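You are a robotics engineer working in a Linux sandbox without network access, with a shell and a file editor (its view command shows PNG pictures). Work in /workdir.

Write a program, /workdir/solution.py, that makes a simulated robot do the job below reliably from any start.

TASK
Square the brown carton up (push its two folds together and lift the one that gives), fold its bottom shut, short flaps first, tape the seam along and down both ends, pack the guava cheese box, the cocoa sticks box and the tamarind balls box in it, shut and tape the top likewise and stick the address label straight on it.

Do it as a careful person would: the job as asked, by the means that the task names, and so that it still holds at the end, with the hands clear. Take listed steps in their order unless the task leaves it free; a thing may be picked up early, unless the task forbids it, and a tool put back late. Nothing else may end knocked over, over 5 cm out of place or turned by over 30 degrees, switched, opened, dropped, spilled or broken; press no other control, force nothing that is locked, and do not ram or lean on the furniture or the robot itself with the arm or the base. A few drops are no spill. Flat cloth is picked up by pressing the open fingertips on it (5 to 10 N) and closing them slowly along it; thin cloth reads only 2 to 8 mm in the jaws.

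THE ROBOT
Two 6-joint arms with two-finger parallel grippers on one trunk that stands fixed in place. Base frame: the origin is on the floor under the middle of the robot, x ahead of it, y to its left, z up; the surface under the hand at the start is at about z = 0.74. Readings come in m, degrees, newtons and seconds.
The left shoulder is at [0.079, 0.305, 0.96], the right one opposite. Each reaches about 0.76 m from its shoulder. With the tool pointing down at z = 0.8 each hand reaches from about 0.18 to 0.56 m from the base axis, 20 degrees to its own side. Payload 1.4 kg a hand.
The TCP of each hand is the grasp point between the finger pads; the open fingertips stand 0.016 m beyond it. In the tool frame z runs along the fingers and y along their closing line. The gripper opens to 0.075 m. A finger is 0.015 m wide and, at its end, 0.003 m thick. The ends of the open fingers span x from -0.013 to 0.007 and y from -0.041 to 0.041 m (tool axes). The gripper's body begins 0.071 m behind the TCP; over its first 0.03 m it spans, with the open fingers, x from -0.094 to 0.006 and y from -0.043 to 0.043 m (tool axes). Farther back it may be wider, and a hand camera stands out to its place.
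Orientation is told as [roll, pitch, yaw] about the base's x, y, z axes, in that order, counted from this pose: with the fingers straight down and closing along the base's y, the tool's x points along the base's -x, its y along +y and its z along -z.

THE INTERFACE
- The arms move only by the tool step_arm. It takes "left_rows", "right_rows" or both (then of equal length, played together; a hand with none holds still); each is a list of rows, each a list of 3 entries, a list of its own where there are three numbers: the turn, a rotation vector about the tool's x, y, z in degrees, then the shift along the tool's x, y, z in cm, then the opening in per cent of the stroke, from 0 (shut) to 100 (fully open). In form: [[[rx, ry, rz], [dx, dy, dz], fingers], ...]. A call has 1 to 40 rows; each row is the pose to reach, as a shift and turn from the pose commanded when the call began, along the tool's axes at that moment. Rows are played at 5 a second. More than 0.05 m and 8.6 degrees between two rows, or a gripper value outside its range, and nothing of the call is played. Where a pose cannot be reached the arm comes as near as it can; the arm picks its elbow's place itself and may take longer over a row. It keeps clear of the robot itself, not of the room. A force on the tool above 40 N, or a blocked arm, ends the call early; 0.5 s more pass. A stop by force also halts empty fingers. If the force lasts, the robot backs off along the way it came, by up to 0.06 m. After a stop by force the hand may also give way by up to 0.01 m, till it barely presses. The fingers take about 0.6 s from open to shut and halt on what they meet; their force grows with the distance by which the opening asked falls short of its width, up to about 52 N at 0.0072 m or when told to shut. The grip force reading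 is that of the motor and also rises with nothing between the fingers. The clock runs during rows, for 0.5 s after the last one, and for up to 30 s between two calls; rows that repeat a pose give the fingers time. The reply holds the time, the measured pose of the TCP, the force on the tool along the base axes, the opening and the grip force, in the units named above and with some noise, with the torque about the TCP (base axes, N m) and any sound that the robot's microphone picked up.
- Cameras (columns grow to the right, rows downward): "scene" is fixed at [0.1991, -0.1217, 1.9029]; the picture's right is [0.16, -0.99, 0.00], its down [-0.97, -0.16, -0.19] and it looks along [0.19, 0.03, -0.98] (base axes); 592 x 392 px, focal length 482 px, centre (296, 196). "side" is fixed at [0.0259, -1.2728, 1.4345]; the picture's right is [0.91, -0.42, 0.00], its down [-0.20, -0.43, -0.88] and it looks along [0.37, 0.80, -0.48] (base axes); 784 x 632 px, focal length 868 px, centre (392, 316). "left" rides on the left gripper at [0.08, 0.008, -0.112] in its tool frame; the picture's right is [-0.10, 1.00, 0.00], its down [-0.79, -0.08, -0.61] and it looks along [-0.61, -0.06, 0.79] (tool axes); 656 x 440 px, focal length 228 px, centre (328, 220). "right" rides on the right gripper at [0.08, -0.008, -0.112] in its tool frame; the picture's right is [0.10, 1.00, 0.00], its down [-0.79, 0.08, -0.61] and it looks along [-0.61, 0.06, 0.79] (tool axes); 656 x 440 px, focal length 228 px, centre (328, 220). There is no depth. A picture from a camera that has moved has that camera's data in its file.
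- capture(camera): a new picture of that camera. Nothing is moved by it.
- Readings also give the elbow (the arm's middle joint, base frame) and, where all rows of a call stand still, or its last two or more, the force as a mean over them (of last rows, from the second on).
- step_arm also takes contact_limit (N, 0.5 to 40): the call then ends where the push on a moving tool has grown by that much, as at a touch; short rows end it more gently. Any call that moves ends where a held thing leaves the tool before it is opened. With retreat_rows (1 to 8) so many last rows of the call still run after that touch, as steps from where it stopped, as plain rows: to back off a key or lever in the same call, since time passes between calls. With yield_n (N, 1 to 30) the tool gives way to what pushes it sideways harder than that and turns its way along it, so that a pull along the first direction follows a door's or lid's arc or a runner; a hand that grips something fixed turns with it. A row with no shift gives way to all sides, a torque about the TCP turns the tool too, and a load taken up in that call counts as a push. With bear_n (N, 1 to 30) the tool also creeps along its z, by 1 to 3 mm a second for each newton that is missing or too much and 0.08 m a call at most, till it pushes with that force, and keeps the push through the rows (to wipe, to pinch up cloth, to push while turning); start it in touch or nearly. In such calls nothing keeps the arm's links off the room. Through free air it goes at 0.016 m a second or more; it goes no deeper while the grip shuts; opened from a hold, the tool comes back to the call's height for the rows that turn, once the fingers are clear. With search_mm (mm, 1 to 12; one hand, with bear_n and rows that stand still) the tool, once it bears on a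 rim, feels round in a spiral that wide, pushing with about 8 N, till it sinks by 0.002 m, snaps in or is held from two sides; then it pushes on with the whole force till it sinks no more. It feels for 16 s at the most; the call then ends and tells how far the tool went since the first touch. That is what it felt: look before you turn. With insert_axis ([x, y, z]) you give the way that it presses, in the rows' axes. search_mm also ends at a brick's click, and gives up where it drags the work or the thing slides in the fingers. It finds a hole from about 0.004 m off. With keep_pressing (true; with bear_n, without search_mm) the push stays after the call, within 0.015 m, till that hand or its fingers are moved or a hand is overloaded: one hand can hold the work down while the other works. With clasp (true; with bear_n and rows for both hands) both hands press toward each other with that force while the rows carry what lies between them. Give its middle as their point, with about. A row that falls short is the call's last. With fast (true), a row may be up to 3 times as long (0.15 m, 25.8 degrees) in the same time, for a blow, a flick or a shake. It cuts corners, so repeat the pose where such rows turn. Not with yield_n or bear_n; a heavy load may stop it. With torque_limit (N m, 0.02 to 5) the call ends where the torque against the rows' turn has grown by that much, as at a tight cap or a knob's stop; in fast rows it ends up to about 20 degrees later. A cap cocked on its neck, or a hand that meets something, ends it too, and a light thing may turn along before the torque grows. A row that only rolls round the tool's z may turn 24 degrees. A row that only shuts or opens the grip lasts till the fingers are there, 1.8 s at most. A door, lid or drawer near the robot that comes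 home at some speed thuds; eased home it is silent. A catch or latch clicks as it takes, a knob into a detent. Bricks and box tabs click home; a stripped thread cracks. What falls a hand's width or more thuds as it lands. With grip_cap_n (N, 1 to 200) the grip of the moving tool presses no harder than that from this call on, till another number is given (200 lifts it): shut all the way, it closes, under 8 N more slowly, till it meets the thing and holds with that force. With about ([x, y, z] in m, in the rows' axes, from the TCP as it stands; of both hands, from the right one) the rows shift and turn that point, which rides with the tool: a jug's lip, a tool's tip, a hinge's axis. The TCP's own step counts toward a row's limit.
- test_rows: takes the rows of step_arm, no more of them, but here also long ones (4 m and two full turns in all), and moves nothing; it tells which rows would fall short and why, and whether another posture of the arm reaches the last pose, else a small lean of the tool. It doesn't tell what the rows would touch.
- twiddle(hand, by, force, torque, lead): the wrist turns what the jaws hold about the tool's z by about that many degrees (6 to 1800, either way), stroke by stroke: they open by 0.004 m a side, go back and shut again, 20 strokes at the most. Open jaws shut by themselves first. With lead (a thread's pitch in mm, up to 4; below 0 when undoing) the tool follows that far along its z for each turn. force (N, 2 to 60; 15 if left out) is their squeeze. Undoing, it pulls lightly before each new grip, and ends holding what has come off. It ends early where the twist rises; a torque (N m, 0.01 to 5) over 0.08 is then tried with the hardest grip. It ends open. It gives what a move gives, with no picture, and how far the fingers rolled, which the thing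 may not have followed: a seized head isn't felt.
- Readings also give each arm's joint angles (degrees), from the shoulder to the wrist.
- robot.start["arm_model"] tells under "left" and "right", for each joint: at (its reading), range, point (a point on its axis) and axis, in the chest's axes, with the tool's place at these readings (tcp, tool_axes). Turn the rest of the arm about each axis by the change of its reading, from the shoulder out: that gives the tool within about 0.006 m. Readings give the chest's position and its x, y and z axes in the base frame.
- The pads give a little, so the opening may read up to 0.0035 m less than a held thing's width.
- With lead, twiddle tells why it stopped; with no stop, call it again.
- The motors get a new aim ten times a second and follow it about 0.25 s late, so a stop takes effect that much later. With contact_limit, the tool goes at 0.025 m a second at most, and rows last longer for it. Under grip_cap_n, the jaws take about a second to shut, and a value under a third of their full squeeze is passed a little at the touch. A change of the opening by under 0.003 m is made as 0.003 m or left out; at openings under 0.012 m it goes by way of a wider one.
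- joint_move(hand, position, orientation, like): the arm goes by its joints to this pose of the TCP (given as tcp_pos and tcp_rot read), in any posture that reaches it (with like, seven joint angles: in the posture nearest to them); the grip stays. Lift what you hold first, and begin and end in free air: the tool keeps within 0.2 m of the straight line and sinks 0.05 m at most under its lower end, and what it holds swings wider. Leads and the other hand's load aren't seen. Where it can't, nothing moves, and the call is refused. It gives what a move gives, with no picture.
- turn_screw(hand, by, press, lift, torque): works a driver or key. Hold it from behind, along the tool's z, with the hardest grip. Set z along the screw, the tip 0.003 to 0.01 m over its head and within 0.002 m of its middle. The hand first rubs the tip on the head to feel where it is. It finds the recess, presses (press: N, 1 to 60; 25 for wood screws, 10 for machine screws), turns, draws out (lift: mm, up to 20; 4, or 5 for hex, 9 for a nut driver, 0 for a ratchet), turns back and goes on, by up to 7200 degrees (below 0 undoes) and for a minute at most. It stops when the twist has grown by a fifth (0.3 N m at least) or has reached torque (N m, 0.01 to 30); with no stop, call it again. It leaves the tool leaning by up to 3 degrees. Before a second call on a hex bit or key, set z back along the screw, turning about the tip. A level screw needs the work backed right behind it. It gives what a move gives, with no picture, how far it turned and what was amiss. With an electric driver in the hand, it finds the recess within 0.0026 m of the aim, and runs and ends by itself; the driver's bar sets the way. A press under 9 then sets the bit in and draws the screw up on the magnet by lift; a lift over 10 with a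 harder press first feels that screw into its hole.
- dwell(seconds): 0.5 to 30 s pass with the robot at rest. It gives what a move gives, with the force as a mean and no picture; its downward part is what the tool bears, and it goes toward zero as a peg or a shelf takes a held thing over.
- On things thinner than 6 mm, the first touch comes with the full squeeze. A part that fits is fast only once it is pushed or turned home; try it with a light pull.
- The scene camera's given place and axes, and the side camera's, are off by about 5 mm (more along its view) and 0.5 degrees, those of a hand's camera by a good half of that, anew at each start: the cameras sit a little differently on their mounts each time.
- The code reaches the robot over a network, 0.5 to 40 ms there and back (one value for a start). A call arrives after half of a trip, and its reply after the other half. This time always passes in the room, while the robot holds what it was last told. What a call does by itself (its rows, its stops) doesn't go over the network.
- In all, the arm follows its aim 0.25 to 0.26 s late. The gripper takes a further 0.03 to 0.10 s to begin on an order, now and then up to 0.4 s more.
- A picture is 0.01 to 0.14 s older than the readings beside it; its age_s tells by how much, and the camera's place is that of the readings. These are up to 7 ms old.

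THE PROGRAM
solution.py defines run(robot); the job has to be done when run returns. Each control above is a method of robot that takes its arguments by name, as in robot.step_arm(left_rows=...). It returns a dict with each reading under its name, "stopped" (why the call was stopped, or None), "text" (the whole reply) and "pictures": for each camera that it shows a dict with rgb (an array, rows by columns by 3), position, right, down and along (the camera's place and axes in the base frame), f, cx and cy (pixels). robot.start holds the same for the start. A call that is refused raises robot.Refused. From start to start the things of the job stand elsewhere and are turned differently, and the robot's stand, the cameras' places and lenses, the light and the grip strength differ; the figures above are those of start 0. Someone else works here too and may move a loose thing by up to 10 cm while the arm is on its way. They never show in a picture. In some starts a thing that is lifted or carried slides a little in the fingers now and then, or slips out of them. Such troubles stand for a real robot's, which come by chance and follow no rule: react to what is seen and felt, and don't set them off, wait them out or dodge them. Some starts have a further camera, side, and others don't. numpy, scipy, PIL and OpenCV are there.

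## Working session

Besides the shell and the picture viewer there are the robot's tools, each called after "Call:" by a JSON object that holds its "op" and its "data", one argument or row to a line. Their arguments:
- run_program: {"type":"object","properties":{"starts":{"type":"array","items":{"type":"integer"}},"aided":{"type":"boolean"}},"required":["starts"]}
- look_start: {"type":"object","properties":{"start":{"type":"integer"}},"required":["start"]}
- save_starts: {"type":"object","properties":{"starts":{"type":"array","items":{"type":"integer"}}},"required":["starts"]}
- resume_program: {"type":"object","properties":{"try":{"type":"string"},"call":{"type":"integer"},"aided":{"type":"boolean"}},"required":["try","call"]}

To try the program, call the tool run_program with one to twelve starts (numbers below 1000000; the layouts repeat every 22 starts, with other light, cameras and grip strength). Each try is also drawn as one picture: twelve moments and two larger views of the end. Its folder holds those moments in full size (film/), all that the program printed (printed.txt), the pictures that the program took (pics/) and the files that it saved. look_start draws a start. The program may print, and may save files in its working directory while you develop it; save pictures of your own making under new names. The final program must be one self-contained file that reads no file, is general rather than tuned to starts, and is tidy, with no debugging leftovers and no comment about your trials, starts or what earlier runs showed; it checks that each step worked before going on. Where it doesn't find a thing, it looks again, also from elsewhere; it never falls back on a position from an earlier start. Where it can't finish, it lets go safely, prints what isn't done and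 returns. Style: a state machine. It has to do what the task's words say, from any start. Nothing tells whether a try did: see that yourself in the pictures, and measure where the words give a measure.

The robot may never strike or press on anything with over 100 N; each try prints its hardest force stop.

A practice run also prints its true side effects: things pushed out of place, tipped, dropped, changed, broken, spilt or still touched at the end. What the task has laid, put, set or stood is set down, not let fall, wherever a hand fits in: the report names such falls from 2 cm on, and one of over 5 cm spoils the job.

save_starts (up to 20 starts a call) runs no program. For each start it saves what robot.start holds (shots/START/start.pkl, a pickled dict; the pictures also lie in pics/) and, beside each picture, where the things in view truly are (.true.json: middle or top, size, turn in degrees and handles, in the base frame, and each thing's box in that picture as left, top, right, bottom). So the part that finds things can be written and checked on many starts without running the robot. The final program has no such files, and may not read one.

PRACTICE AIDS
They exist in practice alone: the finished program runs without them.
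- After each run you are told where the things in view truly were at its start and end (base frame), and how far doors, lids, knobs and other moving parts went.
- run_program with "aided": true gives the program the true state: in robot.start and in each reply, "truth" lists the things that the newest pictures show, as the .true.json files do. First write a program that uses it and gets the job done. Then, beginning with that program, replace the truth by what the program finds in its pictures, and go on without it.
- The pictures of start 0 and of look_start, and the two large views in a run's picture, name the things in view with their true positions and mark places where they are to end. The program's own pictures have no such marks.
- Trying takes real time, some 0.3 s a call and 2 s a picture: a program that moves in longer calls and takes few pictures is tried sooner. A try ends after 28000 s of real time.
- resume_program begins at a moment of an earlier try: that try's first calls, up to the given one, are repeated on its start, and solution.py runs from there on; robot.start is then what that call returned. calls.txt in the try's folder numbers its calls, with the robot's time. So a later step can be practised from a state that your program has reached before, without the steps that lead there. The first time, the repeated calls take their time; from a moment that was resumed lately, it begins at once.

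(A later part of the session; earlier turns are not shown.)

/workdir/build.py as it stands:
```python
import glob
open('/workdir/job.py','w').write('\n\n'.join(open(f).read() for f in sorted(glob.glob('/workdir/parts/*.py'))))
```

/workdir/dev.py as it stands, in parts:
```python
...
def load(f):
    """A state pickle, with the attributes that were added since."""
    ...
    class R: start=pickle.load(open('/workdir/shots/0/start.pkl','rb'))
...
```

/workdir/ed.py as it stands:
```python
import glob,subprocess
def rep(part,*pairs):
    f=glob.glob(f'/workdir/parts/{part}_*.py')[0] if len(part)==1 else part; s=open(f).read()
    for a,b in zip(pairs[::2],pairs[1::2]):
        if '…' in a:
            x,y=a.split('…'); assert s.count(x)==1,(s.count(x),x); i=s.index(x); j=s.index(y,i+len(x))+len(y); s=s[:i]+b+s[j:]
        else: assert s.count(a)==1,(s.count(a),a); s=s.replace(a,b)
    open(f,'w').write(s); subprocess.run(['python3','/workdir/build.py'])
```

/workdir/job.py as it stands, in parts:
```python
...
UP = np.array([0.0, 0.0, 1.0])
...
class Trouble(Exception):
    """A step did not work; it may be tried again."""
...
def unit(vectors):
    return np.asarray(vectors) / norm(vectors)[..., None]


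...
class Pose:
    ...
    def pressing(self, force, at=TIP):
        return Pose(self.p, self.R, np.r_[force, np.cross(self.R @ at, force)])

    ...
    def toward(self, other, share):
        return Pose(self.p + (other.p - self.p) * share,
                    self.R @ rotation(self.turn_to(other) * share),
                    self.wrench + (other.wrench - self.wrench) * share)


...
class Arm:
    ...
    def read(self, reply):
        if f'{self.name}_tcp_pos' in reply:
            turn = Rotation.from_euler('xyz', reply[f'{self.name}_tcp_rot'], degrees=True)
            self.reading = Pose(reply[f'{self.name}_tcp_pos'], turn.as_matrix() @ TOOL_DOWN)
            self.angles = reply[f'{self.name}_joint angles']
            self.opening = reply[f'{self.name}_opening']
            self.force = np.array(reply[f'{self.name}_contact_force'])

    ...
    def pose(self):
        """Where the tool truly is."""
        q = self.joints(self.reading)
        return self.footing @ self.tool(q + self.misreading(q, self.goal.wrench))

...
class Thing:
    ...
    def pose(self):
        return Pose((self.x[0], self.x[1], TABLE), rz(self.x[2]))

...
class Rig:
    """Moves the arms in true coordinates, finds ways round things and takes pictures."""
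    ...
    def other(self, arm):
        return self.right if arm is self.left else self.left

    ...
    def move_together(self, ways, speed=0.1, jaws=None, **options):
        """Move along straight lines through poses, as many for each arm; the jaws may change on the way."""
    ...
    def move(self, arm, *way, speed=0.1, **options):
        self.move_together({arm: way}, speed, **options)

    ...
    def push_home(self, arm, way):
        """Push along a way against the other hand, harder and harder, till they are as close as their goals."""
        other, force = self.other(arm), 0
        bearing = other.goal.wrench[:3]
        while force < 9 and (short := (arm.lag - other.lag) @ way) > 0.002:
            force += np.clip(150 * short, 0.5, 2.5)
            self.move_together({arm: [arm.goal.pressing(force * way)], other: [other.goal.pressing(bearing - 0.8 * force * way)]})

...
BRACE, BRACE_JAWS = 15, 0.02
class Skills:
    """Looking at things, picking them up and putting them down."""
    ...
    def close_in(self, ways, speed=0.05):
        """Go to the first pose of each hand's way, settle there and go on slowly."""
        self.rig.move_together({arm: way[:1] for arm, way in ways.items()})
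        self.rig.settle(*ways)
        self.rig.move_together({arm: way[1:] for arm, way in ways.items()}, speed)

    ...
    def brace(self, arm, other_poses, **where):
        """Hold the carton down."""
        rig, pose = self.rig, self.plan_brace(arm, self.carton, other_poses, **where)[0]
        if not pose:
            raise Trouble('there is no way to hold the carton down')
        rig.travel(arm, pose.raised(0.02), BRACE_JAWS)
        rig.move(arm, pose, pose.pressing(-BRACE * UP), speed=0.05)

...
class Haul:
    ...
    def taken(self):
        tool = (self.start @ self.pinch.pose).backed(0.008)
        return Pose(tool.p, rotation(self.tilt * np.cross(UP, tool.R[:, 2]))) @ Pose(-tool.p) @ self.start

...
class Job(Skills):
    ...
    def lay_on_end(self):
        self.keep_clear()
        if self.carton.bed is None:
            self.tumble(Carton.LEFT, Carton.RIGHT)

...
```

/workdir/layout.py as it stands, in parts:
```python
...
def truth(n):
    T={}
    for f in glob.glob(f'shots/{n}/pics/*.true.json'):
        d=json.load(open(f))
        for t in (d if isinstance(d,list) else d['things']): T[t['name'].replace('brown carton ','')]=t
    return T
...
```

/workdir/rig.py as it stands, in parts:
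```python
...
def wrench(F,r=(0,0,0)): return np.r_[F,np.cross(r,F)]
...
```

```bash
cd /workdir; sed -n '1,32p;78,230p' parts/c_things.py; cat parts/e_world.py
```

```text
# ------------------------------------------------------------------------------ the things

class Thing:
    """A thing on the table, made of cuboids. x begins with its place and yaw."""

    period, thinnest = 180, 0.01

    def __init__(self, name, colours, parts=None):
        self.name, self.colours, self.parts = name, colours, parts
        self.x = np.zeros(3)
        self.sigma = np.array([0.03, 0.03, 15.0])
        self.on_table = self.handled = False
        self.home = None

    @property
    def pose(self):
        return Pose((self.x[0], self.x[1], TABLE), rz(self.x[2]))

    def put(self, pose):
        self.x[:3] = *pose.p[:2], pose.yaw

    def shape(self):
        return self.parts

    def blocks(self):
        return self.pose @ self.shape()

    def bulk(self):
        """The cuboids that the arms keep clear of."""
        return self.blocks()


    def bulk(self):
        head = block((0.08, -0.063, 0), (0.154, 0, 0.056))
        return self.pose @ np.array([head, self.parts[0], *self.parts[1::2]])


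class Label(Thing):
    """The white part of the label. The end that stands out from the feeder lies toward -x."""

    SHEET = block((-0.045, -0.03, -0.0002), (0.033, 0.03, 0.0002))
    SEAT, FREE = Pose((-0.043, 0, 0)), 0.03
    balls = lattice((-0.045, -0.03, -0.01), (0.045, 0.03, 0))
    weight, thinnest = 0, -math.inf

    def __init__(self):
        super().__init__('address label', {'white': 1})
        self.sigma = np.array([0.003, 0.003, 1.0])
        self.stance = Pose(0.075 * UP)

    def shape(self):
        return self.stance @ self.SHEET[None]

    @staticmethod
    def tipped(angle, x):
        """The sheet's frame with its free end raised by an angle, about a line across it."""
        return tip_at((x, 0, 0), ry(angle), (x, 0, 0))

    @staticmethod
    def grip(slant, roll):
        """A tool pose with the fingers flat on the free end."""
        return tip_at((-0.027 - abs(slant) * 1e-4, -slant * 2e-4, 0), aim(slant, 0, roll))


class Carton(Thing):
    """The carton, standing with its seam along x or lying on one of its walls, the bed.

    x holds the place and the yaw, the angle between the front and the left wall, and the angles
    by which the four upper and the four lower flaps are folded in. Of a lying carton, the upper
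    flaps are those toward -y.
    """

    LENGTH, WIDTH, HEIGHT, FLAP, CARD = 0.21, 0.14, 0.101, 0.0713, 0.0036
    LEFT, FRONT, RIGHT, BACK = range(4)

    def __init__(self):
        super().__init__('brown carton', {'card': 1, 'orange': 0.8})
        self.x = np.r_[0, 0, 0, 2.0, np.zeros(8)]
        self.sigma = np.r_[self.sigma, np.zeros(9)]
        self.bed, self.filled = self.FRONT, False

    @property
    def corner(self):
        return self.x[3]

    @property
    def upper(self):
        return self.x[4:8]

    @property
    def lower(self):
        return self.x[8:]

    def stance(self):
        """The frame in the middle of the four walls, seen from the carton's place on the table."""
        if self.bed is not None:
            frame = self.wall(self.bed)[0]
            return Pose((0, 0, self.CARD / 2 - frame.p @ frame.R[:, 0]), rx(90) @ rz(90) @ frame.R.T)
        legs = self.FLAP * np.cos(np.radians(self.lower[1::2])).max()
        return Pose((0, 0, self.HEIGHT / 2 + max(legs, self.CARD)))

    @property
    def middle(self):
        return self.pose @ self.stance()

    @property
    def balls(self):
        return lattice(self.shape().min((0, 1)), self.shape().max((0, 1)), 0.04)

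    @property
    def rim(self):
        return self.middle @ Pose(self.HEIGHT / 2 * UP)

    @property
    def roof(self):
        """The frame over the carton's place, as high as its walls reach."""
        return self.pose.raised(self.shape()[::3, :, 2].max())

    @property
    def base(self):
        """The middle of the wall that a lying carton rests on."""
        return self.pose @ Pose((-self.WIDTH / 2 * cos_sin(self.corner)[0], 0, 0))

    def shear(self, corner):
        """Note that the lying carton's walls have been swung to this angle."""
        self.put(self.base @ Pose((self.WIDTH / 2 * cos_sin(corner)[0], 0, 0)))
        self.x[3] = corner

    @classmethod
    def made_up(cls, place, bed):
        """A squared carton that lies on a wall, or else stands open on its shut bottom."""
        carton = cls()
        carton.x[3], carton.lower[:], carton.bed = 90, 90 * (bed is None), bed
        return carton.at(place)

    def at(self, place):
        """The carton as it is, but on another place."""
        moved = copy.deepcopy(self)
        moved.put(place)
        return moved

    def tumbled(self, bed):
        """The carton stood up, or else laid on a wall with its lower flaps named the upper ones."""
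        after = copy.deepcopy(self)
        after.bed = bed
        if self.bed is None and bed is not None:
            after.x[3:] = 180 - self.corner, *self.lower[[0, 3, 2, 1]], *self.upper[[0, 3, 2, 1]]
        return after

    def name_sides(self, yaw):
        """Name the walls of the standing carton so that its yaw comes nearest to this one."""
        if abs(nearest(self.x[2], yaw, 360) - yaw) > 90:
            self.x[4:] = *np.roll(self.upper, 2), *np.roll(self.lower, 2)
        self.x[2] = nearest(self.x[2], yaw)

    def wall(self, k):
        """A wall's frame (x inward, z along the tube) in the middle's, and its half sizes."""
        c, s = cos_sin(self.corner)
        sign = 1 if k in (self.RIGHT, self.BACK) else -1
        if k % 2:
            frame = Pose(sign * self.WIDTH / 2 * np.array([c, s, 0]), rz(90 * k))
            halves = self.LENGTH / 2, self.HEIGHT / 2
        else:
            frame = Pose((sign * self.LENGTH / 2, 0, 0), rz(90 * k + self.corner - 90))
            halves = self.WIDTH / 2, self.HEIGHT / 2 - self.CARD
        return frame @ Pose((-self.CARD / 2, 0, 0)), *halves

    def flap(self, k, angle):
        """The frame of an upper flap at an angle: on its hinge, x inward, z toward its edge."""
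        frame, _, height = self.wall(k)
        return self.middle @ frame @ Pose(height * UP, ry(angle))

    def shape(self):
        stance, half, parts = self.stance(), self.CARD / 2, []
        for k in range(4):
            frame, width, height = self.wall(k)
            frame = stance @ frame
            flap = block((-half, 0.002 - width, 0), (half, width - 0.002, self.FLAP))
            parts += [frame @ block((-half, -width - half, -height), (half, width + half, height)),
                      frame @ Pose(height * UP, ry(self.upper[k])) @ flap,
                      frame @ Pose(-height * UP, ry(180 - self.lower[k])) @ flap]
        return np.array(parts)
# ------------------------------------------------------------------------------ the world

class World:
    """What is known of the table and of the things on it."""

    def __init__(self):
        self.carton, self.gun, self.label = Carton(), Gun(), Label()
        self.feeder = Box('label feeder', {'grey': 1, 'white': 0.8, 'blue': 0.8}, (0.108, 0.116, 0.073))
        self.boxes = [Box('guava cheese box', {'pink': 1, 'red': 0.8, 'white': 0}, (0.095, 0.048, 0.032), 1.7),
                      Box('cocoa sticks box', {'orange': 1, 'card': 0.5, 'white': 0}, (0.11, 0.044, 0.036), 1.2),
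                      Box('tamarind balls box', {'green': 1, 'white': 0}, (0.075, 0.05, 0.038), 0.9)]
        self.things = [self.carton, self.gun, self.feeder, *self.boxes]
        self.top = None
        self.leaflet = block((0.58, -0.7, TABLE), (0.9, 0.1, TABLE + 0.3))

    def obstacles(self, but=(), floor=TABLE, also=()):
        """The table, the robot's own stand, the leaflet and the things, with some that are thought of."""
        fixtures = [block((0.1, -1, 0.5), (1.3, 0.6, floor)), block((-0.2, -0.43, 0.83), (0.17, 0.43, 0.9)),
                    self.leaflet]
        things = [thing for thing in self.things + [self.label] if thing.on_table and thing not in but]
        return Solids(np.concatenate([fixtures] + [thing.bulk() for thing in (*things, *also)]))

    def depth_on_top(self, points):
        """How far points lie inside the table top's edges."""
        return (self.top.half[0] - np.abs(points @ self.top.axes[0].T - self.top.origin[0]))[..., :2].min(-1)

    def find_table(self, views):
        """Find the table's top, and the leaflet that leans back from its foot on it."""
        spots = grid((0.55, -0.2), 0.5, 0.75, 0.005).reshape(201, -1, 3)
        def seen(colour):
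            return np.array([look_up(view.shows(colour) * (1 - view.robot), view.project(spots)[0])
                             * (norm(spots - view.pose.p) < 2.2 * (view.pose.p[2] - TABLE))
                             for view in views])
        green = seen('table').any(0)
        (x, y), size, yaw = cv2.minAreaRect(spots[largest_patch(green)][:, :2].astype(np.float32))
        half = np.r_[size, 0.01] / 2
        self.top = Solids([Pose((x, y, TABLE), rz(yaw)) @ block(-half, half)])
        sheet = spots[largest_patch(seen('white').any(0) & ~green & (self.depth_on_top(spots) > 0))]
        yaw = max(range(-40, 41), key=lambda a: ((sheet - sheet.mean(0)) @ rz(a))[:, 0].min())
        local = sheet @ rz(yaw)
        foot = local[local[:, 0] < local[:, 0].min() + 0.03]
        self.leaflet = (Pose(rz(yaw) @ (foot[:, 0].min(), 0, TABLE), rz(yaw) @ ry(15))
                        @ block((0, foot[:, 1].min() - 0.01, 0), (0.15, foot[:, 1].max() + 0.01, 0.31)))

    def evidence(self, thing, views):
        beneath = self.feeder if thing is self.label else None
        others = [other for other in self.things if other.on_table and other not in (thing, beneath)]
        return {(thing, view): view.evidence(thing, others) for view in views}

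    def locate(self, thing, views):
        """Fit a thing to the pictures: at its last place, near it, or else anywhere on the table.

        A thing that someone else has moved belongs where they have put it.
        """
        evidence, before = self.evidence(thing, views), thing.x.copy()
        spots = grid((0.48, -0.2), 0.32, 0.6, 0.01)
        spots = spots[self.depth_on_top(spots) > 0.02]
        spots = spots[Solids([self.leaflet]).gaps(np.c_[spots + 0.02 * UP, 0 * spots[:, 0]]) > 0.01]
        searches = [(grid(before, 0, 0, 1), before[2:3]),
                    (grid(before, 0.04, 0.04, 0.005), before[2] + np.arange(-16, 17, 4)),
                    (spots, np.arange(0, thing.period, 7.5))]
        best, to_beat = before, 0.4
        for spots, yaws in searches if thing.on_table else searches[2:]:
            if to_beat < 0.85:
                search(thing, evidence, spots, yaws)
                fit({thing: thing.x.copy()}, evidence, (12, 8, 6, 4, 3, 3, 2, 2))
                if is_there(thing, evidence) and outline_match(evidence) >= to_beat:
                    best, to_beat = thing.x.copy(), outline_match(evidence) + 0.08
        thing.x = best
        thing.x[2] = nearest(best[2], before[2], thing.period)
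        if best is before:
            return False
        if thing.home is not None and not thing.handled:
            thing.home += best - before
        thing.on_table, thing.handled = True, False
        return True

    def shows_packed(self, box, view):
        """Whether a picture shows a box through the open carton's mouth."""
        mouth = view.draw(self.carton.rim @ block((-0.09, -0.06, 0.07), (0.09, 0.06, 0.07))[None])[0]
        hues = [name for name in COLOURS if box.colours.get('green' if name == 'table' else name, 0) > 0.7]
        pixel = norm(view.pose.p - self.carton.middle.p) / view.focal
        patch = cv2.morphologyEx(mouth * (1 - view.robot) * sum(map(view.shows, hues)), cv2.MORPH_OPEN,
                                 np.ones((round(0.012 / pixel),) * 2))
        return patch.sum() * pixel ** 2 > 0.025 ** 2

    def fit_shape(self, views):
        """Fit the angles of the carton's walls and flaps, too; this takes views from several sides."""
        carton = self.carton
        carton.sigma[3:] = 3
        fit({carton: carton.x.copy()}, self.evidence(carton, views), (8, 6, 4, 3, 3, 2, 2))
        carton.sigma[3:] = 0

    def locate_label(self, views):
        """The label lies in the middle of the feeder's front edge; find which edge that is."""
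        evidence = self.evidence(self.label, views)
        sides = [self.feeder.pose.turned(rz(90 * k)) @ Label.SEAT for k in range(4)]
        points = inner_points(self.label)
        self.label.put(sides[agreement(evidence, np.array([side @ points for side in sides])).mean(1).argmax()])
        self.feeder.x[2] = self.label.x[2]
        fit({self.label: self.label.x.copy()}, evidence, (8, 6, 4, 3, 2, 2))
        self.label.on_table = agreement(evidence, self.label.pose @ points[None]).mean() > 0.3
        return self.label.on_table

    @staticmethod
    def see_label(expected, view):
        """The label's frame as a picture shows it near where it is expected, or None."""
        label = Label()
        label.put(expected)
        label.stance, label.sigma = label.pose.inverse() @ expected, 4 * label.sigma
        evidence = {(label, view): view.evidence(label, [])}
        if is_gone(label, evidence):
            search(label, evidence, grid(label.x, 0.03, 0.03, 0.005), label.x[2] + np.arange(-30, 31, 6))
        fit({label: label.x.copy()}, evidence, (30, 20, 12, 8, 5, 3, 2))
        slip = expected.inverse() @ label.pose @ label.stance
        return expected @ Pose(slip.p * (1, 1, 0), rz(slip.yaw)) if is_there(label, evidence) else None

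    def orient_flat_carton(self, views):
        """Its outline is the same both ways round; the dark slits between the flaps are not."""
        def darkness(turn):
            line = np.array([(-0.035, y, 0.01) for y in (-0.11, -0.09, -0.07, 0.07, 0.09, 0.11)])
            across = line[:, None] + np.linspace(-0.012, 0.012, 17)[:, None] * (1, 0, 0)
            total = 0
            for view in views:
                pixels = view.project(self.carton.pose.turned(rz(turn)) @ across)[0]
                shade = look_up(view.rgb[..., 0].astype(np.float32), pixels)
                shade = shade[look_up(view.shows('card'), pixels).mean(1) > 0.75]
                total += (1 - shade.min(1) / np.median(shade, 1)).sum()
            return total

        self.carton.x[2] = nearest(self.carton.x[2] + max((0, 180), key=darkness), -90, 360)

    def calibrate(self, views, things, reaches, extra_terms):
        """Fit the things, the arms and the cameras to the pictures, all at once."""
        priors = {view.owner: 0 * view.owner.x for view in views}
        priors.update({thing: thing.x.copy() for thing in things})
        evidence = {}
        for thing in things:
            evidence.update(self.evidence(thing, views))
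        fit(priors, evidence, reaches, extra_terms)
        for view in views:
            view.mask_robot()


def largest_patch(mask):
    count, labels, stats, _ = cv2.connectedComponentsWithStats(
        cv2.morphologyEx(mask.astype(np.uint8), cv2.MORPH_OPEN, np.ones((2, 2))))
    if count < 2:
        raise Trouble('the table is not in view')
    return labels == 1 + stats[1:, cv2.CC_STAT_AREA].argmax()
```

```bash
cd /workdir; cat parts/d_vision.py
```

```text
# ------------------------------------------------------------------------------ vision

# Tints as log(red / green) and log(blue / green), counted from the table's own.
TINTS = {'table': [(0, 0), (-0.02, -0.1)],
         'card': [(0.36, -0.12), (0.31, -0.04), (0.42, -0.28)],
         'orange': [(0.55, -0.55), (0.62, -1.0), (0.7, -1.6)],
         'pink': [(0.45, 0.25), (0.68, 0.29), (0.95, 0.36)],
         'red': [(0.95, 0.12), (1.4, 0.05)],
         'green': [(-0.17, -0.06), (-0.3, -0.22), (-0.55, -0.4)],
         'grey': [(0.12, 0.24), (0.19, 0.17)],
         'blue': [(-0.15, 0.5)]}
COLOURS = list(TINTS) + ['white']
FINGERTIPS = np.array([(0.005, -0.0394, 0.016), (0.005, 0.0394, 0.016)])


class Mount:
    """The calibration of a fixed camera: its shift and its turn."""

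    def __init__(self):
        self.x = np.zeros(6)
        self.sigma = np.array([0.005, 0.005, 0.01, 0.5, 0.5, 0.5])


class View:
    """One picture, sorted into colours, with the camera's pose and the arms' bulk at that time."""

    def __init__(self, picture, owner, arms, table_tints):
        self.rgb, self.owner = np.asarray(picture['rgb']), owner
        self.size = self.rgb.shape[:2]
        self.focal, self.centre = picture['f'], np.array([picture['cx'], picture['cy']]) - 0.5
        axes = np.column_stack([picture['right'], picture['down'], picture['along']])
        self.told = Pose(picture['position'], Rotation.from_matrix(axes).as_matrix())
        self.postures = {arm: (arm.joints(arm.footing.inverse() @ arm.pose) - arm.x[:6], arm.opening)
                         for arm in arms}
        if owner in arms:
            self.told = owner.reading.inverse() @ self.told
        self.colour = self.sort_colours(table_tints.setdefault(owner, []))
        self.robot = None
        self.mask_robot()

    @property
    def mount(self):
        return self.told @ Pose(self.owner.x[-6:-3], rotation(self.owner.x[-3:]))

    @property
    def pose(self):
        if self.owner not in self.postures:
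            return self.mount
        arm = self.owner
        return arm.footing @ arm.tool(self.postures[arm][0] + arm.x[:6]) @ self.mount

    def project(self, points, pose=None):
        """The pixels of points, and their depths."""
        local = (pose or self.pose).inverse() @ points
        depth = local[..., 2]
        return self.centre + self.focal * local[..., :2] / np.maximum(depth, 0.01)[..., None], depth

    def on_table(self, pixels):
        """Where the rays of pixels meet the table's plane."""
        pose = self.pose
        rays = np.c_[(pixels - self.centre) / self.focal, np.ones(len(pixels))] @ pose.R.T
        return pose.p + rays * (TABLE - pose.p[2]) / np.minimum(rays[:, 2:], -1e-3)

    def sort_colours(self, known_tints):
        logs = np.log(cv2.GaussianBlur(self.rgb.astype(np.float32), (0, 0), 0.7) + 4)
        tint = logs[..., [0, 2, 1]] - logs[..., 1:2] * (1, 1, 0)
        rows, columns = np.mgrid[:self.size[0]:4, :self.size[1]:4].reshape(2, -1)
        sample, spots = tint[rows, columns], self.on_table(np.c_[columns, rows])
        green = ((np.abs(spots[:, :2] - (0.45, -0.2)) < (0.14, 0.45)).all(1)
                 & (sample[:, 0] < 0.01) & (sample[:, :2].sum(1) < -0.18))
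        if green.sum() > 150:
            known_tints.append(np.median(sample[green], 0))
        if not known_tints:
            return np.full(self.size, COLOURS.index('blue'))
        tint -= np.median(known_tints, 0)
        kinds = [(k, shade) for k, shades in enumerate(TINTS.values()) for shade in shades]
        distances = [(tint[..., 0] - u) ** 2 + 0.6 * (tint[..., 1] - v) ** 2 for _, (u, v) in kinds]
        colour = np.array([k for k, _ in kinds])[np.argmin(distances, 0)]
        colour[(colour == COLOURS.index('grey')) & (tint[..., 2] > 0.05)] = COLOURS.index('white')
        colour[(colour == COLOURS.index('table')) & (tint[..., 2] < -1.15)] = COLOURS.index('grey')
        colour[(colour == COLOURS.index('table')) & within_print(logs[..., 0])] = COLOURS.index('green')
        return colour.astype(np.uint8)

    def shows(self, colour):
        return (self.colour == COLOURS.index(colour)).astype(np.uint8)

    def mask_robot(self):
        self.robot = np.zeros(self.size, np.uint8)
        for arm, (q, opening) in self.postures.items():
            balls = arm.balls(q + arm.x[:6], opening)
            for pixel, depth, radius in zip(*self.project(balls[:, :3]), balls[:, 3]):
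                if depth > radius + 0.03:
                    slant = math.hypot(self.focal, norm(pixel - self.centre))
                    cv2.circle(self.robot, pixel.round().astype(int).tolist(),
                               int(slant * (radius + 0.004) / depth) + 2, 1, -1)

    def draw(self, blocks):
        """The blocks' silhouette, and the edges of their outlines as pairs of corner numbers."""
        mask, edges = np.zeros(self.size, np.uint8), []
        for k, (pixels, depths) in enumerate(zip(*self.project(blocks))):
            if depths.min() > 0.02:
                hull = cv2.convexHull(pixels.astype(np.float32), returnPoints=False).ravel()
                cv2.fillConvexPoly(mask, (pixels[hull] * 16).round().astype(np.int32), 1, shift=4)
                edges += zip(8 * k + hull, 8 * k + np.roll(hull, -1))
        return mask, np.array(edges, int).reshape(-1, 2)

    def evidence(self, thing, others):
        """Per pixel: 1 in the thing's colours, -1 in others, 0 where something may hide it.

        Thin print on it is passed over, and white amid its colours counts half, as a gleam.
        """
        weights = np.array([thing.colours.get(name, -1) for name in COLOURS], np.float32)
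        shown = cv2.morphologyEx(weights[self.colour], cv2.MORPH_CLOSE, np.ones((5, 5)))
        shown += np.float32((shown == 0) & (cv2.blur(np.float32(shown == 1), (61, 61)) > 0.05)) / 2
        hidden = self.robot.copy()
        for other in others:
            hidden |= cv2.dilate(self.draw(other.bulk())[0], np.ones((3, 3)))
        return shown * (1 - hidden)

    def outline(self, thing):
        """Pixels round a thing's silhouette, as a function that follows the thing, and their normals."""
        mask, edges = self.draw(thing.blocks())
        corners = self.project(thing.blocks().reshape(-1, 3))[0]
        counts = np.minimum(norm(corners[edges[:, 1]] - corners[edges[:, 0]]) / 3, 25).astype(int)
        first, last = np.repeat(edges, counts, 0).T
        share = np.concatenate([[]] + [(np.arange(n) + 0.5) / n for n in counts])[:, None]
        outward = unit(corners[last] - corners[first])[:, ::-1] * (1, -1)

        def samples():
            points = thing.blocks().reshape(-1, 3)
            return self.project(points[first] * (1 - share) + points[last] * share)[0]

        outer = look_up(mask, samples() + 2 * outward) == 0
        return lambda: samples()[outer], outward[outer]

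    def outline_term(self, thing, evidence, reach):
        """Match the thing's outline to colour steps within reach; gives the misfit's function."""
        samples, outward = self.outline(thing)
        pixels = samples()
        steps = np.arange(-reach - 3, reach + 3) + 0.5
        profile = look_up(evidence, pixels[:, None] + steps[:, None] * outward[:, None])
        windows = np.lib.stride_tricks.sliding_window_view(profile, 6, axis=1)
        contrast = windows @ np.repeat([1 / 6, -1 / 6], 3)
        offsets = np.arange(-reach, reach + 1)
        best = (contrast - 0.15 * np.abs(offsets) / reach).argmax(1)
        each = np.arange(len(best))
        found = pixels + outward * (offsets[best] + windows[each, best].sum(1) / 2)[:, None]
        good = contrast[each, best] > 0.65
        if good.sum() < 4:
            return None
        return lambda: ((samples() - found) * outward).sum(1)[good]


def within_print(brightness):
    """What thin bright lines enclose. Only its printed frame tells the green box's gleam from the table."""
    lines = cv2.morphologyEx(brightness, cv2.MORPH_TOPHAT, np.ones((7, 7))) > 0.08
    return ndimage.binary_opening(ndimage.binary_fill_holes(lines), iterations=6)


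def look_up(image, pixels):
    """Interpolate an image at a row or at rows of pixels; 0 outside of it."""
    if not pixels.size:
        return np.zeros(pixels.shape[:-1])
    rows = pixels.astype(np.float32).reshape(-1, *pixels.shape[-2:])
    return cv2.remap(image, rows, None, cv2.INTER_LINEAR).reshape(pixels.shape[:-1])


def improve(priors, terms, tolerance):
    """One robust Gauss-Newton step on the x of all that priors names.

    Each term is a function that gives misfits in pixels, with what it depends on.
    """
    slots = [(item, k) for item in priors for k in np.flatnonzero(item.sigma)]
    normal = np.eye(len(slots))
    slope = np.array([(item.x[k] - priors[item][k]) / item.sigma[k] for item, k in slots])
    for function, depends in terms:
        misfit = function()
        jacobian = np.zeros((len(misfit), len(slots)))
        for column, (item, k) in enumerate(slots):
            if item in depends:
                item.x[k] += 1e-3 * item.sigma[k]
                jacobian[:, column] = (function() - misfit) / 1e-3
                item.x[k] -= 1e-3 * item.sigma[k]
        weighted = jacobian.T / (tolerance + misfit ** 2 / tolerance) ** 2
        normal += weighted @ jacobian
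        slope += weighted @ misfit
    for (item, k), step in zip(slots, np.linalg.solve(normal, slope)):
        item.x[k] -= step * item.sigma[k]


def fit(priors, evidence, reaches, extra_terms=()):
    """Fit outlines from coarse to fine; evidence holds an image for each (thing, view)."""
    for reach in reaches:
        terms = [(view.outline_term(thing, image, reach), (thing, view.owner))
                 for (thing, view), image in evidence.items()]
        improve(priors, [term for term in terms if term[0]] + list(extra_terms), reach / 2.5)


def inner_points(thing, count=90):
    """Points spread through the thing, in its own frame."""
    random, parts = np.random.default_rng(0), thing.shape()
    edges = parts[:, [4, 2, 1]] - parts[:, :1]
    volumes = norm(edges).prod(1)
    chosen = random.choice(len(parts), count, p=volumes / volumes.sum())
    return parts[chosen, 0] + np.einsum('ni,nij->nj', random.random((count, 3)), edges[chosen])


def agreement(evidence, points):
    """How well each point of some rows of points lies in the thing's colours, from -1 to 1."""
    total, seen = 0, 0
    for (_, view), image in evidence.items():
        pixels, depths = view.project(points)
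        values = look_up(image, pixels) * (depths > 0.03)
        total, seen = total + values, seen + np.abs(values)
    return total / np.maximum(seen, 1)


def outline_match(evidence, slack=3):
    """The share of the outline in view that has the thing's colours inside and others outside."""
    matches, seen = 0, 10
    for (thing, view), image in evidence.items():
        samples, outward = view.outline(thing)
        inside, outside = (look_up(image, samples() + step * outward) for step in (-slack, slack))
        matches += ((inside > 0.4) & (outside < -0.4)).sum()
        seen += (np.abs(inside * outside) > 0.16).sum()
    return matches / seen


def is_there(thing, evidence):
    """Whether the pictures speak for the thing's place, and less against it."""
    votes = agreement(evidence, thing.pose @ inner_points(thing)[None])
    return (votes > 0.2).mean() > max(0.25, 1.2 * (votes < -0.2).mean())


def is_gone(thing, evidence):
    return (agreement(evidence, thing.pose @ inner_points(thing)[None]) < -0.2).mean() > 0.4


def search(thing, evidence, spots, yaws):
    """Put the thing at the spot and the yaw that agree best with the pictures."""
    points = inner_points(thing)
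    scores = np.array([agreement(evidence, spots[:, None] + points @ rz(yaw).T).mean(1) for yaw in yaws])
    k, spot = np.unravel_index(scores.argmax(), scores.shape)
    thing.put(Pose(spots[spot], rz(yaws[k])))


def grid(centre, half_x, half_y, step):
    """Spots on the table round a centre."""
    x, y = np.mgrid[-half_x:half_x + 1e-6:step, -half_y:half_y + 1e-6:step].reshape(2, -1)
    return np.c_[x + centre[0], y + centre[1], np.full(len(x), TABLE)]


def fingertip_term(views):
    """Ties a hand's camera to the open fingers, whose tips stand still in all of its pictures."""
    view = views[0]
    shade = np.median([other.rgb[..., 1] for other in views], 0).astype(np.float32)
    patch = np.dstack(np.meshgrid(np.arange(-20, 20, 0.25), np.arange(-16, 32, 0.25)))
    tips = []
    for expected in view.project(FINGERTIPS, view.told)[0]:
        values = look_up(shade, expected + patch)
        dark, light = np.percentile(values, 4), np.median(values[:80])
        if dark > 0.75 * light:
            raise Trouble(f'the {view.owner.name} camera does not show the fingers')
        finger = (expected + patch)[largest_patch(values < (dark + light) / 2)]
        top = finger[:, 1].min()
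        tips.append((finger[finger[:, 1] < top + 2, 0].mean(), top))
    return lambda: np.tile((view.project(FINGERTIPS, view.mount)[0] - tips).ravel(), 10), (view.owner,)
```

```bash
cd /workdir; cat > _t.py <<'E'
import ast,collections,re
src=open('job.py').read(); t=ast.parse(src)
loads=collections.Counter(); defs=set()
for n in ast.walk(t):
    if isinstance(n,ast.Name): (loads.update([n.id]) if isinstance(n.ctx,ast.Load) else defs.add(n.id))
    elif isinstance(n,ast.Attribute): (loads.update([n.attr]) if isinstance(n.ctx,ast.Load) else defs.add(n.attr))
    elif isinstance(n,(ast.FunctionDef,ast.ClassDef)): defs.add(n.name)
print([d for d in defs if not loads[d]])
for f in ast.walk(t):
    if isinstance(f,ast.FunctionDef):
        used={n.id for n in ast.walk(f) if isinstance(n,ast.Name) and isinstance(n.ctx,ast.Load)}
        st={n.id for n in ast.walk(f) if isinstance(n,ast.Name) and isinstance(n.ctx,ast.Store)}|{a.arg for a in f.args.args}
        u=st-used-{'_','self'}
        if u: print(f.name,u)
print([ (i+1,len(l)) for i,l in enumerate(src.split('\n')) if len(l)>125])
E
python3 _t.py; grep -c "" job.py; grep -n "cant in" job.py; for d in runs/139_* runs/140_*; do awk '/lay the carton on its end/ && /t=/{f=1;next} f&&/brown/{gsub(/[^0-9]/,"",$1); if(a){printf "%d ",$1-a; a=0;f=0}else a=$1} /TROUBLE|again/{if(f)printf "X ";a=0}' $d/log.txt; echo -n "| "; done
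```

```text
['__matmul__', '_']
way {'arm'}
[(1106, 130), (1392, 131), (1916, 126), (1965, 128), (2001, 129), (2177, 129), (2179, 135), (2201, 134), (2210, 128), (2235, 129), (2320, 128), (2385, 126)]
2504
1435:                 for cant in (0, 10, -10) for shift in (0, 0.02, -0.02) for lean in (0, 15, -15, 30, -30, 45)
31 | | 48 | 45 | 53 | 47 | 31 | 52 | 44 | | 50 | 47 | 37 | 51 | 47 | X -386 35 | 46 | 47 | 48 | X -501 34 | 53 | 27 | 
```

```bash
cd /workdir; cat R; cat > exp.py <<'E'
from dev import *
import json
def run(j,log,save):
    spy=j.rig.robot; CFG=json.load(open('/workdir/cfg.json'))
    def show(tag,arm,helper,way):
        spy.capture(camera='side'); spy.capture(camera='right'); t={k:v for k,v in spy.truth.items() if k in spy.fresh}
        log(f'{tag:10s} rel {1e3*(arm.lag-helper.lag)@way:.1f} helper {(helper.lag*1e3).round()} F {arm.force.round()}',[t.get(x+' top flap',{}).get('now') for x in('left','front','right','back')])
    def wedge_in(self,arm,ready,taken):
        rig, helper, way = self.rig, self.rig.other(arm), unit(taken.p - ready.p)
        s=lambda tag:show(tag,arm,helper,way)
        s('free')
        self.brace(helper, [ready, taken]); s('braced')
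        held, across = helper.goal, self.carton.pose.R[:, 1]
        self.close_in({arm: [ready, ready.toward(taken, 0.65)]}); s('0.65')
        if CFG['exp']==1:
            for sway in (-3, 3, -5, 5):
                rig.move(arm, ready.toward(taken, 0.3))
                rig.move(helper, held.pressing(sway * across - BRACE * UP)); s(f'sway {sway}')
                rig.move(helper, held)
                rig.move(arm, ready.toward(taken, 0.65)); s('0.65')
        else:
            for sway in CFG['sways']:
                rig.move(helper, held.pressing(sway * across - BRACE * UP)); s(f'sway {sway}')
        rig.move(arm, taken, speed=0.05); s('taken')
        rig.push_home(arm, way); s('home')
        raise Trouble('end')
    Skills.wedge_in=wedge_in
    try: j.lay_on_end()
    except Trouble as e: log(e)
E
./R 140_start76 336; python3 - <<'E'
import json; c=json.load(open('/workdir/cfg.json')); c['exp']=1; json.dump(c,open('/workdir/cfg.json','w')); print(c)
E
```

```text
#!/bin/bash
# R try call [state] [stop] : set cfg for a resume
python3 -c "
import json,sys; a=sys.argv[1:]+['','']; json.dump({'resume':f'/workdir/runs/{a[0]}/st/{a[1]}.pkl','state':a[2],'stop':a[3],'exp':'$EXP','step':{k.split(':')[0]:int(k.split(':')[1]) for k in '$STEP'.split()},'cams':'${CAMS:-side}'.split()},open('/workdir/cfg.json','w'))" "$@"; ls /workdir/runs/$1/st/$2.pkl
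/workdir/runs/140_start76/st/336.pkl
{'resume': '/workdir/runs/140_start76/st/336.pkl', 'state': '', 'stop': '', 'exp': 1, 'step': {}, 'cams': ['side']}
```

Call:
{"op": "resume_program", "data": {
  "try": "140_start76",
  "call": 336,
  "aided": true
}}

```text
start 76: the program ran to its end; ended at 616 s after 58 calls; force stops 0; side effects: parcel right top is still touched; parcel front bottom is still touched; picture: runs/141_start76/film.png
truly, at the start (base frame, m): brown carton middle [0.503, -0.135, 0.742], turned -98.0 degrees; guava cheese box middle [0.367, 0.151, 0.756], turned -1.0 degrees; brown carton inside top [0.459, -0.129, 0.813], turned -98.0 degrees; cocoa sticks box middle [0.544, 0.039, 0.758], turned -3.0 degrees; tamarind balls box middle [0.49, 0.128, 0.759], turned -77.0 degrees; address label middle [0.571, 0.175, 0.815], turned -82.0 degrees; brown carton front bottom flap middle [0.418, -0.123, 0.742], turned to 0.0 degrees (shut 90.0, open 0.0); brown carton back bottom flap middle [0.399, -0.262, 0.751], turned to 0.0 degrees (shut 90.0, open 0.0); brown carton left bottom flap middle [0.426, -0.089, 0.748], turned to 0.0 degrees (shut 90.0, open 0.0); brown carton right bottom flap middle [0.398, -0.297, 0.744], turned to -0.0 degrees (shut 90.0, open 0.0); label feeder middle [0.608, 0.18, 0.777], turned -82.0 degrees; brown carton back wall middle [0.484, -0.273, 0.751], turned to 178.0 degrees (shut 90.0, open 0.0); brown carton left wall middle [0.508, -0.1, 0.748], turned to 2.0 degrees (shut 90.0, open 0.0); brown carton right wall middle [0.479, -0.308, 0.744], turned to 2.0 degrees (shut 90.0, open 0.0); brown carton left top flap middle [0.589, -0.111, 0.748], turned to 0.0 degrees (shut 90.0, open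 0.0); brown carton front top flap middle [0.589, -0.146, 0.742], turned to 0.0 degrees (shut 90.0, open 0.0)
truly, at the end (base frame, m): brown carton middle [0.373, -0.1, 0.861], turned -88.0 degrees; guava cheese box middle [0.367, 0.151, 0.756], turned -1.0 degrees; brown carton inside top [0.444, -0.097, 0.906], turned -88.0 degrees; cocoa sticks box middle [0.378, 0.243, 0.758], turned 0.0 degrees; tamarind balls box middle [0.49, 0.128, 0.759], turned -77.0 degrees; address label middle [0.571, 0.175, 0.815], turned -82.0 degrees; brown carton front bottom flap middle [0.408, -0.098, 0.911], turned to 90.3 degrees (shut 90.0, open 0.0); brown carton left bottom flap middle [0.441, -0.027, 0.908], turned to 90.0 degrees (shut 90.0, open 0.0); brown carton right top flap middle [0.448, -0.204, 0.779], turned to 2.6 degrees (shut 90.0, open 0.0); brown carton back bottom flap middle [0.481, -0.099, 0.911], turned to 90.2 degrees (shut 90.0, open 0.0); brown carton left wall middle [0.44, 0.008, 0.861], turned to 88.6 degrees (shut 90.0, open 0.0); brown carton right wall middle [0.449, -0.205, 0.861], turned to 88.6 degrees (shut 90.0, open 0.0); brown carton front top flap middle [0.368, -0.1, 0.775], turned to -7.4 degrees (shut 90.0, open 0.0); brown carton right bottom flap middle [0.448, -0.17, 0.908], turned to 90.0 degrees (shut 90.0, open 0.0); brown carton back wall middle [0.516, -0.097, 0.861], turned to 91.4 degrees (shut 90.0, open 0.0); brown carton left top flap middle [0.44, 0.008, 0.779], turned to 0.0 degrees (shut 90.0, open 0.0)
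truly, parts that move: brown carton front bottom flap turns from 90 (shut) to 0 (open) degrees: 0 at the start, -2 to 90.3 on the way, 90.3 at the end; brown carton back bottom flap turns from 90 (shut) to 0 (open) degrees: 0 at the start, -13.6 to 90.3 on the way, 90.2 at the end; brown carton left bottom flap turns from 90 (shut) to 0 (open) degrees: 0 at the start, 0 to 96.3 on the way, 90 at the end; brown carton right bottom flap turns from 90 (shut) to 0 (open) degrees: -0 at the start, -0 to 102.1 on the way, 90 at the end; brown carton back wall turns from 90 (shut) to 0 (open) degrees: 178 at the start, 45 to 178 on the way, 91.4 at the end; brown carton left wall turns from 90 (shut) to 0 (open) degrees: 2 at the start, 2 to 135 on the way, 88.6 at the end; brown carton right wall turns from 90 (shut) to 0 (open) degrees: 2 at the start, 2 to 135 on the way, 88.6 at the end; brown carton left top flap turns from 90 (shut) to 0 (open) degrees: 0 at the start, 0 to 0 on the way, 0 at the end
```

```bash
cd /workdir; ./G
```

```text
== runs/141_start76
 [341] brown .71 [.426 -.109] -87.9 | [.435 -.106 .862] -88.0 w88.6 b 90 90 90 90 top 0 -1 -0 2
free rel 2.5 helper [-1 -0 -1] F [1 -2 0] [.0, -.9, -.0, 1.9]
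braced rel 2.1 helper [-0 -0 -2] F [0 -0 1] [.0, -3.3, -.0, None]
.65 rel 9.5 helper [-0 -1 -2] F [2 -11 -2] [.0, -3.3, 2.6, None]
sway -3 rel 1.6 helper [1 -0 -1] F [-1 0 2] [.0, -2.0, 2.5, None]
.65 rel 9.7 helper [-1 -2 -1] F [2 -12 -4] [.0, -3.2, 2.6, None]
sway 3 rel 1.9 helper [-7 -1 -3] F [-2 1 1] [.0, -7.9, 2.3, None]
.65 rel 9.1 helper [-6 -1 -3] F [-1 -10 -1] [.0, -7.1, 2.5, None]
sway -5 rel .8 helper [4 1 1] F [-2 2 2] [.0, .2, 2.2, None]
.65 rel 9.0 helper [-0 -1 -0] F [3 -11 -2] [.0, -3.1, 2.6, None]
sway 5 rel 1.2 helper [-11 -1 -4] F [-2 1 2] [.0, -10.8, 2.4, None]
.65 rel 8.5 helper [-6 -0 -3] F [1 -10 -2] [.0, -7.4, 2.5, None]
taken rel 17.5 helper [-5 -6 -1] F [-1 -9 2] [.0, -7.5, 2.5, None]
home rel 16.2 helper [-6 -6 -3] F [-1 -18 1] [.0, -7.4, 2.6, None]
end
```

```bash
cd /workdir; python3 - <<'E'
import json; c=json.load(open('/workdir/cfg.json')); c['exp']=2; c['sways']=[-2,-4,-6,-8,-10,0]; json.dump(c,open('/workdir/cfg.json','w'))
E
```

```text
(no output)
```

Call:
{"op": "resume_program", "data": {
  "try": "140_start76",
  "call": 336,
  "aided": true
}}

```text
start 76: the program ran to its end; ended at 606 s after 44 calls; force stops 0; side effects: parcel right top is still touched; parcel front bottom is still touched; picture: runs/142_start76/film.png
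truly, at the start (base frame, m): brown carton middle [0.503, -0.135, 0.742], turned -98.0 degrees; guava cheese box middle [0.367, 0.151, 0.756], turned -1.0 degrees; brown carton inside top [0.459, -0.129, 0.813], turned -98.0 degrees; cocoa sticks box middle [0.544, 0.039, 0.758], turned -3.0 degrees; tamarind balls box middle [0.49, 0.128, 0.759], turned -77.0 degrees; address label middle [0.571, 0.175, 0.815], turned -82.0 degrees; brown carton front bottom flap middle [0.418, -0.123, 0.742], turned to 0.0 degrees (shut 90.0, open 0.0); brown carton back bottom flap middle [0.399, -0.262, 0.751], turned to 0.0 degrees (shut 90.0, open 0.0); brown carton left bottom flap middle [0.426, -0.089, 0.748], turned to 0.0 degrees (shut 90.0, open 0.0); brown carton right bottom flap middle [0.398, -0.297, 0.744], turned to -0.0 degrees (shut 90.0, open 0.0); label feeder middle [0.608, 0.18, 0.777], turned -82.0 degrees; brown carton back wall middle [0.484, -0.273, 0.751], turned to 178.0 degrees (shut 90.0, open 0.0); brown carton left wall middle [0.508, -0.1, 0.748], turned to 2.0 degrees (shut 90.0, open 0.0); brown carton right wall middle [0.479, -0.308, 0.744], turned to 2.0 degrees (shut 90.0, open 0.0); brown carton left top flap middle [0.589, -0.111, 0.748], turned to 0.0 degrees (shut 90.0, open 0.0); brown carton front top flap middle [0.589, -0.146, 0.742], turned to 0.0 degrees (shut 90.0, open 0.0)
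truly, at the end (base frame, m): brown carton middle [0.365, -0.102, 0.861], turned -87.0 degrees; guava cheese box middle [0.367, 0.151, 0.756], turned -1.0 degrees; brown carton inside top [0.437, -0.098, 0.906], turned -87.0 degrees; cocoa sticks box middle [0.378, 0.243, 0.758], turned 0.0 degrees; tamarind balls box middle [0.49, 0.128, 0.759], turned -77.0 degrees; address label middle [0.571, 0.175, 0.815], turned -82.0 degrees; brown carton front bottom flap middle [0.401, -0.1, 0.912], turned to 90.3 degrees (shut 90.0, open 0.0); brown carton left bottom flap middle [0.433, -0.029, 0.908], turned to 90.0 degrees (shut 90.0, open 0.0); brown carton right top flap middle [0.442, -0.205, 0.779], turned to 2.7 degrees (shut 90.0, open 0.0); brown carton back bottom flap middle [0.473, -0.1, 0.912], turned to 90.2 degrees (shut 90.0, open 0.0); brown carton left wall middle [0.432, 0.007, 0.861], turned to 88.6 degrees (shut 90.0, open 0.0); brown carton right wall middle [0.442, -0.207, 0.861], turned to 88.6 degrees (shut 90.0, open 0.0); brown carton front top flap middle [0.364, -0.102, 0.775], turned to -1.8 degrees (shut 90.0, open 0.0); brown carton right bottom flap middle [0.441, -0.171, 0.908], turned to 90.0 degrees (shut 90.0, open 0.0); brown carton back wall middle [0.509, -0.098, 0.861], turned to 91.4 degrees (shut 90.0, open 0.0); brown carton left top flap middle [0.432, 0.007, 0.779], turned to 0.0 degrees (shut 90.0, open 0.0)
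truly, parts that move: brown carton front bottom flap turns from 90 (shut) to 0 (open) degrees: 0 at the start, 0 to 90.3 on the way, 90.3 at the end; brown carton back bottom flap turns from 90 (shut) to 0 (open) degrees: 0 at the start, 0 to 90.3 on the way, 90.2 at the end; brown carton left bottom flap turns from 90 (shut) to 0 (open) degrees: 0 at the start, 0 to 90 on the way, 90 at the end; brown carton right bottom flap turns from 90 (shut) to 0 (open) degrees: -0 at the start, -0 to 90 on the way, 90 at the end; brown carton back wall turns from 90 (shut) to 0 (open) degrees: 178 at the start, 91.4 to 178 on the way, 91.4 at the end; brown carton left wall turns from 90 (shut) to 0 (open) degrees: 2 at the start, 2 to 88.6 on the way, 88.6 at the end; brown carton right wall turns from 90 (shut) to 0 (open) degrees: 2 at the start, 2 to 88.6 on the way, 88.6 at the end; brown carton left top flap turns from 90 (shut) to 0 (open) degrees: 0 at the start, 0 to 0 on the way, 0 at the end
```

```bash
cd /workdir; ./G
```

```text
== runs/142_start76
 [341] brown .69 [.426 -.11] -88.0 | [.435 -.106 .861] -88.0 w88.6 b 90 90 90 90 top 0 -1 -0 _
free rel 1.8 helper [-1 -0 -1] F [1 -2 -0] [.0, -.9, -.0, None]
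braced rel 1.8 helper [1 -1 -1] F [0 -0 1] [.0, -2.0, -.0, None]
.65 rel 9.3 helper [1 -1 -1] F [2 -10 -4] [.0, -2.0, 2.6, None]
sway -2 rel 8.7 helper [1 -0 -0] F [2 -10 -4] [.0, -2.0, 2.6, None]
sway -4 rel 8.8 helper [1 -0 -1] F [2 -10 -3] [.0, -1.9, 2.6, None]
sway -6 rel 8.7 helper [6 0 0] F [2 -10 -2] [.0, 2.1, 2.6, None]
sway -8 rel 8.6 helper [8 1 -0] F [2 -10 -3] [.0, 2.8, 2.6, None]
sway -10 rel 8.8 helper [16 1 -0] F [2 -11 -3] [.0, 2.8, 2.6, None]
sway 0 rel 9.5 helper [5 -1 -0] F [2 -9 -2] [.0, 2.2, 2.6, None]
taken rel 17.4 helper [1 -5 1] F [3 -15 -5] [.0, -1.6, 2.7, None]
home rel 17.1 helper [1 -6 -1] F [-1 -19 1] [.0, -1.8, 2.7, None]
end
```

```bash
cd /workdir; cat > _t.py <<'E'
from ed import rep
rep('g','''        self.close_in({arm: [ready, ready.toward(taken, 0.65)]})
        for sway in (-3, 3, -5, 5):…        rig.move(arm, taken, speed=0.05)
''','''        self.close_in({arm: [ready, ready.toward(taken, 0.75)]})
        for sway in (-3, -4.5, -6, -7.5, -3, -1.5, 0, 1.5, 3, 4.5):
            if (arm.lag - helper.lag) @ way > 0.008:
                rig.move(arm, ready.toward(taken, 0.1))
                rig.move(helper, held.pressing(sway * across - BRACE * UP))
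                rig.move(arm, ready.toward(taken, 0.75))
        rig.move_together({arm: [taken], helper: [held]}, 0.05)
''')
E
python3 _t.py; cat > exp.py <<'E'
from dev import *
def run(j,log,save):
    spy=j.rig.robot; mt=Rig.move_together
    def m(rig,ways,*a,**k):
        mt(rig,ways,*a,**k)
        if any(t.name=='wedge_in' for t in __import__('traceback').extract_stack()) and j.left.goal.wrench.any():
            arm,helper=j.right,j.left
            spy.capture(camera='side'); t={k:v for k,v in spy.truth.items() if k in spy.fresh}
            log(f'{"".join(a.name[0] for a in ways)} sway {helper.goal.wrench[0]:.1f} rel {1e3*(arm.lag-helper.lag)[1]:.1f} helper {(helper.lag*1e3).round()} F {arm.force.round()}',[t.get(x+' top flap',{}).get('now') for x in('left','front','right','back')])
    Rig.move_together=m
    j.lay_on_end()
E
```

```text
(no output)
```

Call:
{"op": "resume_program", "data": {
  "try": "140_start76",
  "call": 336,
  "aided": true
}}

```text
start 76: the program ran to its end; ended at 650 s after 55 calls; force stops 0; side effects: none; picture: runs/143_start76/film.png
truly, at the start (base frame, m): brown carton middle [0.503, -0.135, 0.742], turned -98.0 degrees; guava cheese box middle [0.367, 0.151, 0.756], turned -1.0 degrees; brown carton inside top [0.459, -0.129, 0.813], turned -98.0 degrees; cocoa sticks box middle [0.544, 0.039, 0.758], turned -3.0 degrees; tamarind balls box middle [0.49, 0.128, 0.759], turned -77.0 degrees; address label middle [0.571, 0.175, 0.815], turned -82.0 degrees; brown carton front bottom flap middle [0.418, -0.123, 0.742], turned to 0.0 degrees (shut 90.0, open 0.0); brown carton back bottom flap middle [0.399, -0.262, 0.751], turned to 0.0 degrees (shut 90.0, open 0.0); brown carton left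 bottom flap middle [0.426, -0.089, 0.748], turned to 0.0 degrees (shut 90.0, open 0.0); brown carton right bottom flap middle [0.398, -0.297, 0.744], turned to -0.0 degrees (shut 90.0, open 0.0); label feeder middle [0.608, 0.18, 0.777], turned -82.0 degrees; brown carton back wall middle [0.484, -0.273, 0.751], turned to 178.0 degrees (shut 90.0, open 0.0); brown carton left wall middle [0.508, -0.1, 0.748], turned to 2.0 degrees (shut 90.0, open 0.0); brown carton right wall middle [0.479, -0.308, 0.744], turned to 2.0 degrees (shut 90.0, open 0.0); brown carton left top flap middle [0.589, -0.111, 0.748], turned to 0.0 degrees (shut 90.0, open 0.0); brown carton front top flap middle [0.589, -0.146, 0.742], turned to 0.0 degrees (shut 90.0, open 0.0)
truly, at the end (base frame, m): brown carton middle [0.465, -0.153, 0.849], turned 157.0 degrees; guava cheese box middle [0.367, 0.151, 0.756], turned -1.0 degrees; brown carton inside top [0.381, -0.166, 0.848], turned 157.0 degrees; cocoa sticks box middle [0.378, 0.243, 0.758], turned 0.0 degrees; tamarind balls box middle [0.49, 0.128, 0.759], turned -77.0 degrees; address label middle [0.571, 0.175, 0.815], turned -82.0 degrees; brown carton right wall middle [0.397, -0.125, 0.955], turned to 89.4 degrees (shut 90.0, open 0.0); brown carton right bottom flap middle [0.38, -0.168, 0.92], turned to 89.9 degrees (shut 90.0, open 0.0); brown carton right top flap middle [0.429, -0.049, 0.95], turned to 8.8 degrees (shut 90.0, open 0.0); brown carton back bottom flap middle [0.346, -0.158, 0.849], turned to 90.2 degrees (shut 90.0, open 0.0); brown carton front bottom flap middle [0.412, -0.186, 0.848], turned to 90.2 degrees (shut 90.0, open 0.0); brown carton back top flap middle [0.366, -0.018, 0.848], turned to 1.5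 degrees (shut 90.0, open 0.0); brown carton back wall middle [0.332, -0.097, 0.848], turned to 90.6 degrees (shut 90.0, open 0.0); brown carton front top flap middle [0.499, -0.074, 0.849], turned to -1.5 degrees (shut 90.0, open 0.0); brown carton left bottom flap middle [0.381, -0.169, 0.777], turned to 89.9 degrees (shut 90.0, open 0.0); brown carton left wall middle [0.399, -0.125, 0.742], turned to 89.4 degrees (shut 90.0, open 0.0)
truly, parts that move: brown carton front bottom flap turns from 90 (shut) to 0 (open) degrees: 0 at the start, 0 to 90.3 on the way, 90.2 at the end; brown carton back bottom flap turns from 90 (shut) to 0 (open) degrees: 0 at the start, 0 to 90.3 on the way, 90.2 at the end; brown carton left bottom flap turns from 90 (shut) to 0 (open) degrees: 0 at the start, 0 to 90 on the way, 89.9 at the end; brown carton right bottom flap turns from 90 (shut) to 0 (open) degrees: -0 at the start, -0 to 90 on the way, 89.9 at the end; brown carton back wall turns from 90 (shut) to 0 (open) degrees: 178 at the start, 90.6 to 178 on the way, 90.6 at the end; brown carton left wall turns from 90 (shut) to 0 (open) degrees: 2 at the start, 2 to 89.4 on the way, 89.4 at the end; brown carton right wall turns from 90 (shut) to 0 (open) degrees: 2 at the start, 2 to 89.4 on the way, 89.4 at the end; brown carton left top flap turns from 90 (shut) to 0 (open) degrees: 0 at the start, 0 to 1.7 on the way, 1.3 at the end
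```

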